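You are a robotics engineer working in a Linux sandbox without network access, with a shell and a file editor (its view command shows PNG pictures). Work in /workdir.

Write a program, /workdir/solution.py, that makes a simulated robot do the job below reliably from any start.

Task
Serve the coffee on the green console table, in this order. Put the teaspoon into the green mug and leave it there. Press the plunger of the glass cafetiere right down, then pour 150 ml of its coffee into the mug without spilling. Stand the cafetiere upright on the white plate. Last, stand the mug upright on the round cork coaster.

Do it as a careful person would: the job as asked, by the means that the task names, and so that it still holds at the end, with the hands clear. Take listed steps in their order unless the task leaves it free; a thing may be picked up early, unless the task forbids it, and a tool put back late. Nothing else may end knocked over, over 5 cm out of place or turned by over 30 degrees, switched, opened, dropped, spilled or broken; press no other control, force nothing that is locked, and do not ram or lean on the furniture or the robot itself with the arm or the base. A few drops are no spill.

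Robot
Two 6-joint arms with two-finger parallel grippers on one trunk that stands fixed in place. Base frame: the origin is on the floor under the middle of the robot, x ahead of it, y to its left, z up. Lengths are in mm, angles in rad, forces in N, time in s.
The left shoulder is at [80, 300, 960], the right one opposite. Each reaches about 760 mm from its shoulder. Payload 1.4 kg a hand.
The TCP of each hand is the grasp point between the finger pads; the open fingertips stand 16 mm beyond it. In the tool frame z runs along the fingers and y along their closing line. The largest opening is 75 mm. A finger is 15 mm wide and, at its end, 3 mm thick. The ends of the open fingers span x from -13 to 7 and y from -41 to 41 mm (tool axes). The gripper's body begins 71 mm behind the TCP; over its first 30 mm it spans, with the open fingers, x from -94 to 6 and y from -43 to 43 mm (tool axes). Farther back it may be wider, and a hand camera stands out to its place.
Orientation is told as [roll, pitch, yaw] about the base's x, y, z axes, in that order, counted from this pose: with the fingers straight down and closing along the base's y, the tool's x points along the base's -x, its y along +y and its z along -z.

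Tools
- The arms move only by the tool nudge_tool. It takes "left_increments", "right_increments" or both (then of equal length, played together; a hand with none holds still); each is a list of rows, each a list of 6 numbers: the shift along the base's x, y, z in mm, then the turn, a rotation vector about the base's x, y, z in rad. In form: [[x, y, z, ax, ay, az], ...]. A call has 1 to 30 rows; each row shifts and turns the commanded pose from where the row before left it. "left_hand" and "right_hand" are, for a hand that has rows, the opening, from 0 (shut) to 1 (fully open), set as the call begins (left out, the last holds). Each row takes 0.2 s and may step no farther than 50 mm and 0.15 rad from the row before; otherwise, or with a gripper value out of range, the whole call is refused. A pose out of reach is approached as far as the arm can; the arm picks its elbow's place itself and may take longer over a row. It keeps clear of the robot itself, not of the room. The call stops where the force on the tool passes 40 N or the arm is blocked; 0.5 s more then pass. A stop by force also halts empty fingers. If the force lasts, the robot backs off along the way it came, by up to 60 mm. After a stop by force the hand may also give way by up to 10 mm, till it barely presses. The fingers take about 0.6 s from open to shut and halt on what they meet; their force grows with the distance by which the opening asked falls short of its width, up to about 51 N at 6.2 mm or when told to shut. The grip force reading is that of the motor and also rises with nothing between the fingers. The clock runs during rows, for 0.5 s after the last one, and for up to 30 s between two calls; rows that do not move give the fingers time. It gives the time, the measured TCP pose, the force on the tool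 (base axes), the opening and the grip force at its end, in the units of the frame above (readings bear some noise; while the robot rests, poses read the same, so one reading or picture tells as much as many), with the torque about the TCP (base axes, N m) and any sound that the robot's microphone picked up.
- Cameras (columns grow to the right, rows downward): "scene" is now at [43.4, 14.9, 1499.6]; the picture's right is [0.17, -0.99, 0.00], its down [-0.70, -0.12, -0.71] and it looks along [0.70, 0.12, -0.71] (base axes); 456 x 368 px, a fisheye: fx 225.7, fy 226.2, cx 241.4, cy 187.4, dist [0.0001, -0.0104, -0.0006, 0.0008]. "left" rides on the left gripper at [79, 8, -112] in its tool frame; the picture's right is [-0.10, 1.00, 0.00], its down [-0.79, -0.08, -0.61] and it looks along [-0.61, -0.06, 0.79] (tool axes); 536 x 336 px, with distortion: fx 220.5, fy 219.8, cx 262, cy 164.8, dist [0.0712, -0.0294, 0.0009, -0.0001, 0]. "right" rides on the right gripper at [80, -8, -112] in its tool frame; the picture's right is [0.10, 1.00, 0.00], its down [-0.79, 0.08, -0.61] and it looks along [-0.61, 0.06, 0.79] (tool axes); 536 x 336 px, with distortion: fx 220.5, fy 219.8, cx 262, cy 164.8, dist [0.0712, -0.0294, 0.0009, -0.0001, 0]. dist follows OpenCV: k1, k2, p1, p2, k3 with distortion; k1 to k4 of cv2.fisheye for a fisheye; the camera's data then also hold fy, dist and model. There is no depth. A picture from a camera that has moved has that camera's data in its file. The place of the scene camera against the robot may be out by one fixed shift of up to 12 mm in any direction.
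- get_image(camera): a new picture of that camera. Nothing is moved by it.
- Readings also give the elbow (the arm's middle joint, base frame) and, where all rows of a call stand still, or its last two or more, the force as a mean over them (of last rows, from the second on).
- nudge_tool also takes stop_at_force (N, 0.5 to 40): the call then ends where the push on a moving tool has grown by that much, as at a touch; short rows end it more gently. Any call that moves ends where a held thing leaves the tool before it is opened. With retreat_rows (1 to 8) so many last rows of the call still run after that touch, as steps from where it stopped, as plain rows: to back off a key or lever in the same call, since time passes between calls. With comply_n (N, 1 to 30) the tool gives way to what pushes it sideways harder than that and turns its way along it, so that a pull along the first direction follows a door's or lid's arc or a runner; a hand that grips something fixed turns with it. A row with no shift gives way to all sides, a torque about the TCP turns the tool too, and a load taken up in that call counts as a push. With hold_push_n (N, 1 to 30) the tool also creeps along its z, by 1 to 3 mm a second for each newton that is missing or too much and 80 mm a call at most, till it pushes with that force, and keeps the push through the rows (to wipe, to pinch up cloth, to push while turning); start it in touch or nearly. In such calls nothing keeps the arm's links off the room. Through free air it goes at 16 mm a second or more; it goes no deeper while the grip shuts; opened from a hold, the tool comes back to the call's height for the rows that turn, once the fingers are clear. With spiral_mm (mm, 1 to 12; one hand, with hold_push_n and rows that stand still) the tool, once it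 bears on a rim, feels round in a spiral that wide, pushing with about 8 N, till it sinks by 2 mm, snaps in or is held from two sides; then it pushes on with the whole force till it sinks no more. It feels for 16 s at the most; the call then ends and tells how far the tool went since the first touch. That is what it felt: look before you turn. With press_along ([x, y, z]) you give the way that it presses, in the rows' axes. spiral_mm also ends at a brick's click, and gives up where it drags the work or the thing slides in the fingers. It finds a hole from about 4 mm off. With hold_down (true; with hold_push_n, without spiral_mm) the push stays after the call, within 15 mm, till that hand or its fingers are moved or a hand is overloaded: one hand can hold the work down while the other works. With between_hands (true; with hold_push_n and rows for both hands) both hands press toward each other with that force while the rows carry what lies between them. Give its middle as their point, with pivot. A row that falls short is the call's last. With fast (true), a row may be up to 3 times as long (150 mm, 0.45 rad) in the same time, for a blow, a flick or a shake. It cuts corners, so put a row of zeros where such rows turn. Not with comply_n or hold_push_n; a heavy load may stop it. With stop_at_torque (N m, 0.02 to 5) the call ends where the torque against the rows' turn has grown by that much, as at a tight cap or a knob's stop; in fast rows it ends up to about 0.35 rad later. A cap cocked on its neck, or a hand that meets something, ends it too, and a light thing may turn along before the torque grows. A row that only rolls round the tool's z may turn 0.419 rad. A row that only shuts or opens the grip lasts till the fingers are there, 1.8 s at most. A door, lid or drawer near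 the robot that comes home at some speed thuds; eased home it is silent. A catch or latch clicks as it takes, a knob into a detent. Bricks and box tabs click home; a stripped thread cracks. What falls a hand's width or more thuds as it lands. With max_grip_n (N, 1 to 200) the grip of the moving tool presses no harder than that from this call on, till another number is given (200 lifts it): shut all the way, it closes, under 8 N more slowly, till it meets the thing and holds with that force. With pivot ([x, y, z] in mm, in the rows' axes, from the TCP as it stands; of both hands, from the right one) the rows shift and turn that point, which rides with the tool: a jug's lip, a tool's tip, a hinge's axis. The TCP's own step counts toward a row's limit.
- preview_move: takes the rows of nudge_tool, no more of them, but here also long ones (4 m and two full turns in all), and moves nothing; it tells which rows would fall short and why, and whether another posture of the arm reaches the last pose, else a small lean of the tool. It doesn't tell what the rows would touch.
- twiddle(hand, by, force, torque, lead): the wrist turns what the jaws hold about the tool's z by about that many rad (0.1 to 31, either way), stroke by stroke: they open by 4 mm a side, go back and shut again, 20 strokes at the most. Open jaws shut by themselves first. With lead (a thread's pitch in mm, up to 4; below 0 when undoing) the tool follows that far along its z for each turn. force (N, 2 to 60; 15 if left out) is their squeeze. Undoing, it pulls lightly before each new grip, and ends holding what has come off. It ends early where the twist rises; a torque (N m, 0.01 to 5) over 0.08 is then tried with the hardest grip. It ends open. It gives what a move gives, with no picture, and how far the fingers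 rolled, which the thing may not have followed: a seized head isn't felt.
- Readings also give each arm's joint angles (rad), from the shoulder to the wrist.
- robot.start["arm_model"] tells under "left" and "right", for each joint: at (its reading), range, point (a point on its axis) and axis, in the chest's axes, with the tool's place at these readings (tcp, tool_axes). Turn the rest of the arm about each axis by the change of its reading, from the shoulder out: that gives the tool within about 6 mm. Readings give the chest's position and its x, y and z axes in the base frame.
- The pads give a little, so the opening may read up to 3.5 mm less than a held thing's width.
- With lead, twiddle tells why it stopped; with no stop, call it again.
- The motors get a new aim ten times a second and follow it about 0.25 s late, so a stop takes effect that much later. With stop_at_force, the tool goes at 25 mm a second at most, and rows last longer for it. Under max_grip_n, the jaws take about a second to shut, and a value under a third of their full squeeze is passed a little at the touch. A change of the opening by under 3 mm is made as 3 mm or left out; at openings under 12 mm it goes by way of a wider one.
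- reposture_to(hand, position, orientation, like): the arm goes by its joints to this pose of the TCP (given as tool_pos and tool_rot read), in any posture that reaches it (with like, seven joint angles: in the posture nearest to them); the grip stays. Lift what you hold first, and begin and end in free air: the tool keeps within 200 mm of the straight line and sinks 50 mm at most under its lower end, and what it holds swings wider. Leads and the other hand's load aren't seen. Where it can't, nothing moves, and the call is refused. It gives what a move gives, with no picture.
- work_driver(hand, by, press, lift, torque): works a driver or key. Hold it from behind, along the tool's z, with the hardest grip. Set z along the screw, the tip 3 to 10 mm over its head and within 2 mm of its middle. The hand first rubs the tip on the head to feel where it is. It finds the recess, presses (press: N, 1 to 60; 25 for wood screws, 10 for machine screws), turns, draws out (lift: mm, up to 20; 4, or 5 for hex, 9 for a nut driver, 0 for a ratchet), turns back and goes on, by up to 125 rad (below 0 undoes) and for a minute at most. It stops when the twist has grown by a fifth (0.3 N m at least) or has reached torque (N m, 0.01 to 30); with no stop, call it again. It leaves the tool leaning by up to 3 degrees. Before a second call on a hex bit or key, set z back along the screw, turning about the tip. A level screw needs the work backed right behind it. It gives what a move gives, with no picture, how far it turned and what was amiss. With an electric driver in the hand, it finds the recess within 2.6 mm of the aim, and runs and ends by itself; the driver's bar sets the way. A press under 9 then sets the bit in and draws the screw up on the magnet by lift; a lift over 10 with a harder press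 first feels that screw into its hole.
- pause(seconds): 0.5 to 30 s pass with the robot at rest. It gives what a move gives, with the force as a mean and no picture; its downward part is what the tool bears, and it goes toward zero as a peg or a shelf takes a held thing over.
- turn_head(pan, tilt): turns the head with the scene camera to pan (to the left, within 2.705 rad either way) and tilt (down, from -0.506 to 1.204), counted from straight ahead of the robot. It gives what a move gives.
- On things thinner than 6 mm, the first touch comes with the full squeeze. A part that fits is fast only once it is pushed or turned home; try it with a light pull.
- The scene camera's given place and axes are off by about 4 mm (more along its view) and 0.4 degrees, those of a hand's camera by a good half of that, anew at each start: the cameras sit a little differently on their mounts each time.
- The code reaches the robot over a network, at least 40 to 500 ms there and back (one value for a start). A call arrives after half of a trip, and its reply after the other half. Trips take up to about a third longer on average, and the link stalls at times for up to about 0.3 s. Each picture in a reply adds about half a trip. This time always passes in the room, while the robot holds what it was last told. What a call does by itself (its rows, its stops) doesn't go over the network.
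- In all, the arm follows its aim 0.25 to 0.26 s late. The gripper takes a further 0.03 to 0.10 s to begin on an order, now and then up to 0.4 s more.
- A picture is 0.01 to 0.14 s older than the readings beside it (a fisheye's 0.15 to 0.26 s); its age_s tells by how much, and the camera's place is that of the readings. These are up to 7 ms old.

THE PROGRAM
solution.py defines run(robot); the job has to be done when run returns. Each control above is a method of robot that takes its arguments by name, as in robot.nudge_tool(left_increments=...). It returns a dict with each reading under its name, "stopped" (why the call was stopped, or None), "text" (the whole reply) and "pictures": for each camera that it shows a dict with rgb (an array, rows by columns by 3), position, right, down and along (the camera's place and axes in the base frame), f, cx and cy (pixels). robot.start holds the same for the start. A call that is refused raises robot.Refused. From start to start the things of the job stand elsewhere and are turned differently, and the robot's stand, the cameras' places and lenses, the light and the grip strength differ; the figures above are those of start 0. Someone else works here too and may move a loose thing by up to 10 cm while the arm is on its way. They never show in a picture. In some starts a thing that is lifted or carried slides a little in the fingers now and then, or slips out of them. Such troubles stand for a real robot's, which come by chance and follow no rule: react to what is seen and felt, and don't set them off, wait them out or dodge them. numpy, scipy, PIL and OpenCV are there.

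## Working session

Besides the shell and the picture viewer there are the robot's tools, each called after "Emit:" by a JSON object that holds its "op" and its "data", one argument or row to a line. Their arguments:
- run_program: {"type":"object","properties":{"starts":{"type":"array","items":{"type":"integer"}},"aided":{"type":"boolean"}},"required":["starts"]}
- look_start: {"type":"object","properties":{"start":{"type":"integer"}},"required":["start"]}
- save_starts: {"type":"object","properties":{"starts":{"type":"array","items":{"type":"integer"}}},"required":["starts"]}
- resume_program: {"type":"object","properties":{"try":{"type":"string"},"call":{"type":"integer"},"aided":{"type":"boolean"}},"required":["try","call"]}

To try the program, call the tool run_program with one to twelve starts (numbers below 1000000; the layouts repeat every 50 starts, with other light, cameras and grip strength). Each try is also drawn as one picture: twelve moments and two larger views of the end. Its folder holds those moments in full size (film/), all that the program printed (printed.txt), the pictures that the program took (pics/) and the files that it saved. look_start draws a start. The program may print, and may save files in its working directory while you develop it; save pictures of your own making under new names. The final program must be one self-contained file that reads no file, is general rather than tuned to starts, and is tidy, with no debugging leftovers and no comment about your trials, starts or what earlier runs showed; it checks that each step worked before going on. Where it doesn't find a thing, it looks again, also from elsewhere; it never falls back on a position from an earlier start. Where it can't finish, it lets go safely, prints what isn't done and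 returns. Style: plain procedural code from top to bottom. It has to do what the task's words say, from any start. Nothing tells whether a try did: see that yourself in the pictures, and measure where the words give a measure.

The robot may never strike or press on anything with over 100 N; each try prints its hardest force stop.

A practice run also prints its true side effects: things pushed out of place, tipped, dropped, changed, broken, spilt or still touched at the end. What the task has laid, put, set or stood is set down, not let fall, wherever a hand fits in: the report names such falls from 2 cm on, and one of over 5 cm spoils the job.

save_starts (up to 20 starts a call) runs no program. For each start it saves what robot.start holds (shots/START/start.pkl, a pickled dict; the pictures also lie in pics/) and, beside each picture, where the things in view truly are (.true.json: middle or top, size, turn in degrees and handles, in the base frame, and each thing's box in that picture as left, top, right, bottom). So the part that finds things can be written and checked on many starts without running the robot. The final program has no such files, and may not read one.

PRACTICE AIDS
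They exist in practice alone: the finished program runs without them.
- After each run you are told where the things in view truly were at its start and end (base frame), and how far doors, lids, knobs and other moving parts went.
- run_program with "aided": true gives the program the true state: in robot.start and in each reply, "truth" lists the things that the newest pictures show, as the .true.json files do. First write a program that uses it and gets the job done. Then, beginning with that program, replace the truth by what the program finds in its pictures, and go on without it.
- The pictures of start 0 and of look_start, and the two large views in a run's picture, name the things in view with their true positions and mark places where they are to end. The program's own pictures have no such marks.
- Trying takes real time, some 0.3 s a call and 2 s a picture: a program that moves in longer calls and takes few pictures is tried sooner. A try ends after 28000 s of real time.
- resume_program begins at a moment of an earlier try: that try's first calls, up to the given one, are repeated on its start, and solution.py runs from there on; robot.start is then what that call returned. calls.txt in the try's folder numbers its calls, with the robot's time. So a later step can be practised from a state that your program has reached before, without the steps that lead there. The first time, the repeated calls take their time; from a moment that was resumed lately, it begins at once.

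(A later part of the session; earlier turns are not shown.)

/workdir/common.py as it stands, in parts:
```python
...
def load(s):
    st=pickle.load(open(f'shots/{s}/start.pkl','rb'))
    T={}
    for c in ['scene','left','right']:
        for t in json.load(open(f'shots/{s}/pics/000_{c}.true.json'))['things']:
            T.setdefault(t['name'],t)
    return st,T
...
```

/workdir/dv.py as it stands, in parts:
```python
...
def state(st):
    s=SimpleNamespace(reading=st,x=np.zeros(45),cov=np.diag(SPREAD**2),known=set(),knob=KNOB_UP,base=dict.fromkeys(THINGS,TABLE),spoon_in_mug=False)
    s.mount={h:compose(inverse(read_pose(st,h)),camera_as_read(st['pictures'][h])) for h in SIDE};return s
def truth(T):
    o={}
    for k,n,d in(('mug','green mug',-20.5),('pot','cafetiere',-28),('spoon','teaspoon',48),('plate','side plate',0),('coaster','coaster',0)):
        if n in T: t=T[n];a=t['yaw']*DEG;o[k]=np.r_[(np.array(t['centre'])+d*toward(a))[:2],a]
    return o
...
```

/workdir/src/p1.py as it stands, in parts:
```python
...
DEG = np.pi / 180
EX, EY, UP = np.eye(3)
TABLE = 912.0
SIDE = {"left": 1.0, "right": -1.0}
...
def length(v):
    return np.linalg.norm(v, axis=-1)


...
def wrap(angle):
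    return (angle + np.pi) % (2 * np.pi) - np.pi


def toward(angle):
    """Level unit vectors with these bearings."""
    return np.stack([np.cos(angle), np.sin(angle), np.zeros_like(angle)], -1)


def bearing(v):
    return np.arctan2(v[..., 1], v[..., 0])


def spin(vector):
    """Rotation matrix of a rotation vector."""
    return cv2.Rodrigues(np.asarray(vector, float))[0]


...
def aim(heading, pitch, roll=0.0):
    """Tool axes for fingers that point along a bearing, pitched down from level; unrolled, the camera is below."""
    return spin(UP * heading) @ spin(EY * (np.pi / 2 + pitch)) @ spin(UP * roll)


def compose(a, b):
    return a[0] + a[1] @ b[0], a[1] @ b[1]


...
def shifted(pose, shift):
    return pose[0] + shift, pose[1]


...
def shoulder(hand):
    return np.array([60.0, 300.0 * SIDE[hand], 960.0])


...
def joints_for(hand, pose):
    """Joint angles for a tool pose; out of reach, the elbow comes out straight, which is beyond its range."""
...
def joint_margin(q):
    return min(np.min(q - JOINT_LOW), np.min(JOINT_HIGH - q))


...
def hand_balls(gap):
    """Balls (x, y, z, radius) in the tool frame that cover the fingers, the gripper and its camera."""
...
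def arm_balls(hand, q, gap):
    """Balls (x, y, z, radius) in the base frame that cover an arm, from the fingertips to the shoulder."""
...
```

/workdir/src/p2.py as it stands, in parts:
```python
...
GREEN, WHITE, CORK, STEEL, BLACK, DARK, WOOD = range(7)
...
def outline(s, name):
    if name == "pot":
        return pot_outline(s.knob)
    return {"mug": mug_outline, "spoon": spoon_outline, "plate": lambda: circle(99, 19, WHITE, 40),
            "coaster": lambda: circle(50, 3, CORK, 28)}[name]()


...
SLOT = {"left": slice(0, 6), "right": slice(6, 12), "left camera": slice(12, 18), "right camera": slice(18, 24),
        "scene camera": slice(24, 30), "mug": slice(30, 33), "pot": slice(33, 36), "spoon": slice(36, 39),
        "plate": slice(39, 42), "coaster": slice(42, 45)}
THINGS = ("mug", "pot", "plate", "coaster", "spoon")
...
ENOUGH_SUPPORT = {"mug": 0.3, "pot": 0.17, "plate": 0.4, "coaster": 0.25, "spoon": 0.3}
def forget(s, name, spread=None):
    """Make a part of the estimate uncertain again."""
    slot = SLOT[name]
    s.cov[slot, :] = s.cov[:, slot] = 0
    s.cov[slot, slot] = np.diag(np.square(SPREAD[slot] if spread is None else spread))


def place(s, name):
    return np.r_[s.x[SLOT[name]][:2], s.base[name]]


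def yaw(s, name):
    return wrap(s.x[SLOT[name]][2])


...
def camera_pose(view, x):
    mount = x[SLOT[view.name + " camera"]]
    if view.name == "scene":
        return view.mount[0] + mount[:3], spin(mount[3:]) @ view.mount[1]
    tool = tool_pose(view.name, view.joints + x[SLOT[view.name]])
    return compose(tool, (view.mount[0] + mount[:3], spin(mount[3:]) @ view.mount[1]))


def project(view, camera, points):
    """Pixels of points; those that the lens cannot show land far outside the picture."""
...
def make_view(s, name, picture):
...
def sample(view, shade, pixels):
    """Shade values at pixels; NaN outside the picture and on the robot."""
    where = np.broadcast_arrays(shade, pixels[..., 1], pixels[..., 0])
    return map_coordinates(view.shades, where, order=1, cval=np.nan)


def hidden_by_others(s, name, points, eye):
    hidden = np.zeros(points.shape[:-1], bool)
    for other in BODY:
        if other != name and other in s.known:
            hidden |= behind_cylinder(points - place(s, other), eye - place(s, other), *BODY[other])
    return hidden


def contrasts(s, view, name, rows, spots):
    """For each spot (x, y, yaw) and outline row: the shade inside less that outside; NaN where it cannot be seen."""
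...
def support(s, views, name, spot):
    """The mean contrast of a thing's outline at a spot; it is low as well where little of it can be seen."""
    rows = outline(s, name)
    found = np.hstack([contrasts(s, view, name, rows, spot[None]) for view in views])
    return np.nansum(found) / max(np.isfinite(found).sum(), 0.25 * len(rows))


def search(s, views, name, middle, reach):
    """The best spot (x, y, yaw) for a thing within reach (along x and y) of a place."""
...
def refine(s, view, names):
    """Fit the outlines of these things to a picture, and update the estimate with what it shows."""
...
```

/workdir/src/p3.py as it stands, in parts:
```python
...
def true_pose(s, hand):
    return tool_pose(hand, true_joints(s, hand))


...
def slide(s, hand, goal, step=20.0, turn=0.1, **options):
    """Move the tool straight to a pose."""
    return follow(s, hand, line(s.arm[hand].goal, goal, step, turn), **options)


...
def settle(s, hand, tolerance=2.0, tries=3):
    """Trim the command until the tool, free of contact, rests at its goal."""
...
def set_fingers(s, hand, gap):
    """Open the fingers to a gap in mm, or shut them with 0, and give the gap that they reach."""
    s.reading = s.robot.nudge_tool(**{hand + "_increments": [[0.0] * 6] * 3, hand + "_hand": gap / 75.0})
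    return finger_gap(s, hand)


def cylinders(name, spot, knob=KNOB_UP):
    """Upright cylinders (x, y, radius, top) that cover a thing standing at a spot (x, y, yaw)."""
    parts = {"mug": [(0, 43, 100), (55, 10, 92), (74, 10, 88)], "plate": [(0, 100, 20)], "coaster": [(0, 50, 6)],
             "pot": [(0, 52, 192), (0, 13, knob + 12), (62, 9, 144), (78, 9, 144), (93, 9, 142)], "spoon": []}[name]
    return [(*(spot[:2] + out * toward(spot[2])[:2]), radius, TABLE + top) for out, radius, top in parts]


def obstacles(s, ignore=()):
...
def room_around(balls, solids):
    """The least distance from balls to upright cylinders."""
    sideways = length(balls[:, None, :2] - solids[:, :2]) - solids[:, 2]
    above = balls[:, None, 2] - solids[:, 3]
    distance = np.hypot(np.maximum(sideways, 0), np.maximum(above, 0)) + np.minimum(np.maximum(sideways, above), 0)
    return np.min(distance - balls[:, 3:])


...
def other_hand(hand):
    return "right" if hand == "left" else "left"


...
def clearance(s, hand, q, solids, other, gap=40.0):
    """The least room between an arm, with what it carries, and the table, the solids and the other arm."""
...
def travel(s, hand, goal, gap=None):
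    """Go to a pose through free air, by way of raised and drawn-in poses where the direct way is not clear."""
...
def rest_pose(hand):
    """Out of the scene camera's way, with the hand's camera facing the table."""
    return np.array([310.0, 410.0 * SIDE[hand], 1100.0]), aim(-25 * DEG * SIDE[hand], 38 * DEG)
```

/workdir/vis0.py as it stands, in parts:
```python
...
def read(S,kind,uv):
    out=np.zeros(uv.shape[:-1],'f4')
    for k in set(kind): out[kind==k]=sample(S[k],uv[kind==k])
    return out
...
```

```bash
cd /workdir; cat > src/p4.py <<'E'


# ---------------------------------------------------------------- looking

def take(s, camera):
    return make_view(s, camera, s.robot.get_image(camera=camera)["pictures"][camera])


def locate(s, views, name):
    """Search the whole table for a thing."""
    spot = search(s, views, name, (540, 0), (220, 540))
    s.known.discard(name)
    if support(s, views, name, spot) > ENOUGH_SUPPORT[name]:
        s.x[SLOT[name]] = spot
        s.known.add(name)
        forget(s, name)


def has_gone(s, scene, name, share):
    """Whether the scene picture shows a thing's place, but only this share of the contrast that it had there."""
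    found = contrasts(s, scene, name, outline(s, name), s.x[None, SLOT[name]])
    return np.isfinite(found).mean() > 0.25 and np.nanmean(found) < share * s.seen[name]


def survey(s, handled=()):
    """With both hands at rest, find the things that have been handled, have gone or are not known yet."""
    wanted = [name for name in THINGS if not (name == "spoon" and s.spoon_in_mug)]
    s.known -= set(handled)
    for pan, pose_of in ((0.0, rest_pose), (0.25, peering_pose), (-0.25, rest_pose)):
        for hand in SIDE:
            if length(true_pose(s, hand)[0] - pose_of(hand)[0]) > 40:
                travel(s, hand, pose_of(hand), gap=0)
        if pan != s.pan:
            s.reading, s.pan = s.robot.turn_head(pan=pan, tilt=0.8), pan
        views = [take(s, camera) for camera in ("scene", "left", "right")]
        s.known -= {name for name in s.known if has_gone(s, views[0], name, 0.7)}
        lost = [name for name in wanted if name not in s.known]
        for name in lost:
            if name in ("mug", "plate", "coaster"):     # plain to see, so they can first set the cameras right
                locate(s, views[:1], name)
        for view in views:
            refine(s, view, sorted(s.known))
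        for name in lost:
            if name in ("mug", "pot", "spoon") or name not in s.known:
                locate(s, views, name)
        for view in views:
            refine(s, view, sorted(s.known))
        s.scene = views[0]
        s.seen.update({name: support(s, views[:1], name, s.x[SLOT[name]]) for name in s.known})
        if s.known.issuperset(wanted):
            break
    return s.known.issuperset(wanted)


def confirm(s, hand, name):
    """Measure a thing with the hand's camera. False if it, or another thing, is no longer where it was."""
    scene, view = take(s, "scene"), take(s, hand)
    if any(has_gone(s, scene, other, 0.35) for other in s.known):
        return False
    before = s.x, s.cov
    refine(s, view, sorted(s.known))
    if support(s, [view], name, s.x[SLOT[name]]) < ENOUGH_SUPPORT[name]:
        s.x, s.cov = before
        return False
    return True


def bare_table(s, middle, radius):
    """Whether the last survey showed bare wood round a place, as far as the things let it be seen."""
    camera = camera_pose(s.scene, s.x)
    points = np.r_[middle[:2], TABLE] + np.vstack([r * radius * toward(np.arange(12) * np.pi / 6) for r in (0.5, 1.0)])
    wood = sample(s.scene, WOOD, project(s.scene, camera, points))
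    return np.mean(np.nan_to_num(wood) + hidden_by_others(s, None, points, camera[0]) > 0.5) > 0.85


def thing_pose(s, name):
    return place(s, name), spin(UP * yaw(s, name))


def ease(s, hand, poses, solids, gap, room=15.0):
    """1 if the arm takes all these poses with joint range and room to spare, falling to 0 where either runs out."""
    joints = [joints_for(hand, pose) for pose in poses]
    spare = min(joint_margin(q) for q in joints) / 0.2
    if spare < 0:
        return spare
    other = arm_balls(other_hand(hand), joints_for(other_hand(hand), rest_pose(other_hand(hand))), 0)
    return min(1.0, spare, min(clearance(s, hand, q, solids, other, gap) for q in joints) / room)


def close_in(s, hand, name, grip, standoffs, gap):
    """Come up to a grip (in the thing's frame), measuring the thing from each standoff (a shift of that grip)."""
    for i, shift in enumerate(standoffs):
        pose = compose(thing_pose(s, name), shifted(grip, shift))
        stopped = slide(s, hand, pose) if i else travel(s, hand, pose, gap)
        if stopped or not confirm(s, hand, name):
            return False
    return True


# ---------------------------------------------------------------- the spoon

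SPOON_GAP = 26.0
SPOON_TIP = np.array([22.0, 0.0, 9.0])


def spoon_grips(either_way):
    """(awkwardness, grip) for pinching the stem; for the mug, the bowl has to be on the camera's side."""
    for flip, slant, lean in product((0, 1) if either_way else (0,), range(-40, 41, 10), range(-24, 25, 6)):
        axes = spin(EX * lean * DEG) @ spin(EY * slant * DEG) @ spin(EX * np.pi) @ spin(UP * np.pi * flip)
        pinch = (-86 + 0.8 * abs(lean)) * EX + 5 * abs(np.sin(slant * DEG)) * UP        # the stem arches up to the bowl
        yield (slant / 45) ** 2 + (lean / 16) ** 2, (pinch - axes @ [1, 0, 16], axes)


def spoon_standoff(grip):
    return 30 * grip[1][:, 0] - 35 * grip[1][:, 2] + 15 * UP


def spoon_picks(s, spot, hands, either_way):
    """The (hand, grip) pairs that can take the spoon at a spot, the handiest first."""
    solids, frame, found = obstacles(s), (np.r_[spot[:2], TABLE], spin(UP * spot[2])), []
    for hand, (awkwardness, grip) in product(hands, spoon_grips(either_way)):
        poses = [compose(frame, shifted(grip, shift)) for shift in (0 * UP, spoon_standoff(grip))]
        spare = ease(s, hand, poses, solids, SPOON_GAP)
        if spare > 0.15:
            found.append((awkwardness + 1 - spare, hand, grip))
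    return [pick[1:] for pick in sorted(found, key=lambda pick: pick[0])]


def spoon_dip(s, hand, grip):
    """The tool pose that holds the spoon in the mug, bowl down and leaning away from the robot, and that lean."""
    mug, (tip, axis) = place(s, "mug"), (grip[1].T @ (SPOON_TIP - grip[0]), grip[1][0])
    solids, rim, best = obstacles(s, ["mug"]), np.array(cylinders("mug", s.x[SLOT["mug"]])), (np.inf, None)
    natural = bearing(mug - shoulder(hand))
    for heading, pitch, roll in product(range(-45, 46, 15), range(-8, 57, 8), range(-30, 31, 10)):
        axes = aim(natural + heading * DEG, pitch * DEG, roll * DEG)
        tilt, lean = np.arccos(-(axes @ axis)[2]), bearing(-axes @ axis)
        cost = (lean / (35 * DEG)) ** 2 + (tilt / DEG - 18) ** 2 / 60 + (heading / 70) ** 2
        if not 10 * DEG < tilt < 24 * DEG or cost > best[0]:
            continue
        tcp, balls = mug - 10 * toward(lean) + 12 * UP - axes @ tip, hand_balls(SPOON_GAP)
        lift = max(0, 3 - room_around(np.c_[tcp + balls[:, :3] @ axes.T, balls[:, 3]], rim))
        pose = (tcp + lift * UP, axes)
        spare = ease(s, hand, [pose, shifted(pose, 115 * UP)], solids, SPOON_GAP)
        cost += (lift / 8) ** 2 + 2 * (1 - spare)
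        if spare > 0.15 and lift < 12 and cost < best[0]:
            best = (cost, (pose, lean))
    return best[1]


def better_spoon_spot(s, hand, grip):
    """A spot where this grip can lay the spoon down, and where the left hand could take it best for the mug."""
    solids, now, best = obstacles(s), s.x[SLOT["spoon"]], (np.inf, None)
    upright_grip = min(spoon_grips(False), key=lambda entry: entry[0])[1]
    for x, y in product(range(380, 560, 25), range(-100, 330, 35)):
        for angle in np.arange(-180, 180, 20) * DEG:
            frame = (np.array([x, y, TABLE]), spin(UP * angle))
            outlook = min(0.2, joint_margin(joints_for("left", compose(frame, shifted(upright_grip, 40 * UP)))))
            cost = length(frame[0][:2] - now[:2]) / 300 + abs(wrap(angle - now[2])) / 4 - 8 * outlook
            if cost > best[0]:
                continue
            along = frame[0] + np.outer([10, -30, -70, -110], frame[1][:, 0])
            poses = [compose(frame, shifted(grip, shift)) for shift in (0 * UP, spoon_standoff(grip))]
            if (ease(s, hand, poses, solids, SPOON_GAP) > 0.15 and room_around(np.c_[along, [45] * 4], solids) > 0
                    and all(bare_table(s, point, 25) for point in along)):
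                best = (cost, frame)
    return best[1]


def pick_spoon(s, hand, grip):
    """Pinch the stem with the fingertips on the table and lift it a little. False if the spoon was not there."""
    if not close_in(s, hand, "spoon", grip, [spoon_standoff(grip)], SPOON_GAP):
        return False
    pose = compose(thing_pose(s, "spoon"), grip)
    slide(s, hand, shifted(pose, 16 * UP), 15)
    settle(s, hand, 1.5)
    slide(s, hand, shifted(pose, -10 * UP), 5)
    set_fingers(s, hand, 0)
    slide(s, hand, shifted(pose, 30 * UP), 10)
    s.known.discard("spoon")
    along = np.outer([-110, -50, -25, 0], EX) + 7 * UP
    s.arm[hand].balls = np.c_[(along - grip[0]) @ grip[1], [8, 10, 10, 22]]
    return True


def drop_load(s, hand, gap):
    s.arm[hand].balls = np.zeros((0, 4))
    set_fingers(s, hand, gap)


def relay_spoon(s):
    """Lay the spoon down again where it is easier to take."""
    for hand, grip in spoon_picks(s, s.x[SLOT["spoon"]], SIDE, True)[:4]:
        frame = better_spoon_spot(s, hand, grip)
        if frame is not None:
            if pick_spoon(s, hand, grip):
                pose = compose(frame, grip)
                travel(s, hand, shifted(pose, 35 * UP))
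                slide(s, hand, shifted(pose, -3 * UP), 8)
                drop_load(s, hand, SPOON_GAP)
                slide(s, hand, compose(frame, shifted(grip, spoon_standoff(grip))))
            return


def spoon_into_mug(s):
    """One attempt at standing the spoon in the mug, or at laying it so that the next attempt can."""
    for hand, grip in spoon_picks(s, s.x[SLOT["spoon"]], SIDE, False)[:12]:
        if spoon_dip(s, hand, grip):
            break
    else:
        return relay_spoon(s)
    if not pick_spoon(s, hand, grip):
        return None
    pose, lean = spoon_dip(s, hand, grip)
    travel(s, hand, shifted(pose, 115 * UP))
    settle(s, hand)
    take(s, "scene"), take(s, hand)
    slide(s, hand, pose, 12)
    settle(s, hand)
    take(s, "scene"), take(s, hand)
    drop_load(s, hand, SPOON_GAP)
    s.spoon_in_mug, s.lean = True, lean
    slide(s, hand, shifted(pose, 25 * UP - 70 * pose[1][:, 2]), 12)
E
cat >> src/p3.py <<'E'


def peering_pose(hand):
    """Another place from which the hand's camera sees the table."""
    return np.array([320.0, 270.0 * SIDE[hand], 1170.0]), aim(-12 * DEG * SIDE[hand], 40 * DEG)
E
cat >> dv.py <<'E'
for f in('p3','p4'): exec(open(f'/workdir/src/{f}.py').read())
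def layout(i):
    st,T=load(i);s=state(st);tr=truth(T)
    s.arm={h:SimpleNamespace(command=None,goal=None,trim=np.zeros(6),way=np.zeros(6),weight=0.,centre=np.zeros(3),balls=np.zeros((0,4))) for h in SIDE}
    for k in THINGS: s.x[SLOT[k]]=tr[k];s.known.add(k)
    s.scene=make_view(s,'scene',st['pictures']['scene']);return s
E
cat > t2.py <<'E'
from dv import *
print(joint_margin(joints_for('left',peering_pose('left'))))
def ang(g): 
    z=g[1][:,2];return 'slant %3.0f lean %3.0f'%(np.arcsin(z[0]/np.hypot(1,0))/DEG,np.arctan2(z[1],-z[2])/DEG)
for i in range(50):
    s=layout(i);t0=time.time();P=spoon_picks(s,s.x[SLOT['spoon']],SIDE,False);o=None
    for n,(h,g) in enumerate(P[:12]):
        d=spoon_dip(s,h,g)
        if d: o='%s %s lean dir %.0f z %.0f pitch %.0f #%d'%(h,ang(g),d[1]/DEG,d[0][0][2]-912,-np.arcsin(d[0][1][2,2])/DEG,n);break
    if not o:
        P=spoon_picks(s,s.x[SLOT['spoon']],SIDE,True);o='RELAY %d'%len(P)
        if P:
            f=better_spoon_spot(s,*P[0]);o+=' %s %s -> %s'%(P[0][0],ang(P[0][1]),None if f is None else (f[0],round(bearing(f[1][:,0])/DEG)))
    print(i,(s.x[SLOT['spoon']]/[1,1,DEG]).round(),len(P),o,round(time.time()-t0,1))
E
python t2.py
```

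```text
0.3580424330719618
0 [421.  95.  84.] 28 left slant -10 lean  -6 lean dir 2 z 111 pitch 8 #0 0.1
1 [446.  -4. -87.] 19 right slant -20 lean  12 lean dir 1 z 110 pitch -0 #1 0.2
2 [523. -68.  48.] 31 RELAY 31 right slant  10 lean  -6 -> (array([480.,  40., 912.]), 80) 0.7
3 [463. 155.  92.] 28 left slant -10 lean  -6 lean dir -6 z 111 pitch 8 #0 0.1
4 [456. -28. -97.] 22 left slant  20 lean   6 lean dir 23 z 119 pitch 32 #0 0.1
5 [458. 102. 102.] 19 left slant -20 lean -12 lean dir 1 z 110 pitch -0 #4 0.2
6 [405.  97. 104.] 27 left slant -20 lean  -6 lean dir -11 z 110 pitch -0 #0 0.1
7 [ 482.   51. -117.] 20 left slant   0 lean  12 lean dir -3 z 112 pitch 16 #0 0.1
8 [422. 296. 102.] 36 left slant   0 lean  -6 lean dir 3 z 114 pitch 16 #0 0.1
9 [434. 160.  75.] 33 left slant -10 lean  -6 lean dir 3 z 111 pitch 8 #0 0.1
10 [ 347.  107. -180.] 28 left slant -20 lean  -6 lean dir -9 z 110 pitch -0 #11 0.6
11 [457.  27. -62.] 12 right slant -10 lean  18 lean dir -8 z 114 pitch -0 #1 0.1
12 [425. -63. -87.] 21 right slant -20 lean  -0 lean dir 5 z 112 pitch -0 #0 0.1
13 [464. -27. -57.] 19 right slant  10 lean  18 lean dir -99 z 113 pitch -0 #6 0.3
14 [480. -18. -90.] 19 left slant  30 lean  -0 lean dir 91 z 118 pitch 16 #0 0.1
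15 [422.  95. -81.] 23 left slant  20 lean  -0 lean dir 40 z 121 pitch 24 #0 0.1
16 [473.   9. -93.] 20 left slant  20 lean   6 lean dir 50 z 120 pitch 24 #0 0.1
17 [474. 116.  83.] 25 left slant -20 lean  -6 lean dir -5 z 110 pitch -0 #0 0.1
18 [430.  32. -90.] 21 left slant  20 lean   6 lean dir 1 z 119 pitch 32 #0 0.1
19 [472. -31. -85.] 14 right slant -20 lean  12 lean dir 21 z 110 pitch -0 #1 0.2
20 [454.  11. -96.] 24 left slant  20 lean   6 lean dir 51 z 120 pitch 24 #0 0.1
21 [494. 216.  87.] 25 left slant   0 lean -12 lean dir -3 z 112 pitch 16 #0 0.1
22 [430.  32. -90.] 28 left slant  20 lean  -0 lean dir 71 z 120 pitch 16 #0 0.1
23 [506. 210.  84.] 24 left slant -20 lean  -6 lean dir 4 z 110 pitch -0 #0 0.1
24 [503.  51.  79.] 13 left slant -20 lean -12 lean dir -4 z 110 pitch -0 #2 0.2
25 [508.  34.  61.] 12 left slant -10 lean -18 lean dir -6 z 111 pitch 8 #0 0.1
26 [442.  25. -77.] 12 right slant -20 lean  12 lean dir 28 z 110 pitch -0 #2 0.1
27 [ 364.  171. -109.] 40 left slant -10 lean  -0 lean dir -3 z 115 pitch 8 #0 0.1
28 [426. 196.  81.] 35 left slant   0 lean  -6 lean dir 2 z 114 pitch 16 #0 0.1
29 [480.  82. -90.] 21 left slant  10 lean   6 lean dir 6 z 116 pitch 24 #0 0.1
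30 [454. 182. 114.] 28 left slant -10 lean  -6 lean dir -2 z 111 pitch 8 #0 0.1
31 [492.  81. -91.] 18 left slant  10 lean   6 lean dir 26 z 117 pitch 16 #0 0.1
32 [455. -42. -95.] 26 left slant  30 lean  -0 lean dir 79 z 118 pitch 16 #1 0.2
33 [431.  43. -79.] 13 right slant -20 lean  18 lean dir 5 z 110 pitch -0 #3 0.3
34 [459.  58. -97.] 25 left slant  20 lean   6 lean dir 52 z 118 pitch 24 #0 0.1
35 [468. 154.  68.] 24 left slant -10 lean  -6 lean dir 0 z 111 pitch 8 #0 0.1
36 [414. 129.  84.] 33 left slant -10 lean  -6 lean dir -2 z 111 pitch 8 #0 0.1
37 [453. 275.  68.] 28 left slant   0 lean  -6 lean dir -1 z 114 pitch 16 #0 0.1
38 [469.  44. -85.] 18 left slant  30 lean  -0 lean dir 70 z 124 pitch 32 #0 0.1
39 [426. 201.  86.] 35 left slant   0 lean  -6 lean dir -2 z 114 pitch 16 #0 0.1
40 [451. 152. -96.] 27 left slant  10 lean   6 lean dir 12 z 116 pitch 24 #0 0.1
41 [507.  35. -10.] 54 RELAY 54 left slant  10 lean  -0 -> (array([405., 110., 912.]), -100) 0.8
42 [424.  95. -98.] 30 left slant   0 lean   6 lean dir -1 z 114 pitch 16 #0 0.1
43 [646.  67.  13.] 4 RELAY 4 left slant  40 lean  -6 -> (array([505., 285., 912.]), 60) 1.6
44 [588. 191.  17.] 28 RELAY 28 left slant  10 lean  -6 -> (array([530., 145., 912.]), 40) 1.6
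45 [488. 157.  74.] 27 left slant -20 lean  -6 lean dir -2 z 110 pitch -0 #0 0.2
46 [401. 197. 158.] 33 left slant -20 lean  -6 lean dir 1 z 110 pitch -0 #0 0.2
47 [ 409.   15. -100.] 36 left slant  10 lean   6 lean dir 5 z 116 pitch 24 #0 0.1
48 [428.  64.  75.] 25 left slant -20 lean  -6 lean dir 1 z 110 pitch -0 #0 0.2
49 [428.  86.  91.] 29 left slant -20 lean  -0 lean dir 7 z 114 pitch -0 #0 0.1
```

```bash
cd /workdir; ls; ls src; wc -l src/*
```

```text
common.py
cs.py
dv.py
e1.py
elib.py
err1.py
err2.py
kin0.py
kp.py
lib0.py
mont.py
pics
runs
shots
solution.py
src
srch.py
start0
t.py
t2.py
tab.py
v
vis0.py
collect.py
p1.py
p2.py
p3.py
p4.py
   21 src/collect.py
  166 src/p1.py
  333 src/p2.py
  149 src/p3.py
  222 src/p4.py
  891 total
```

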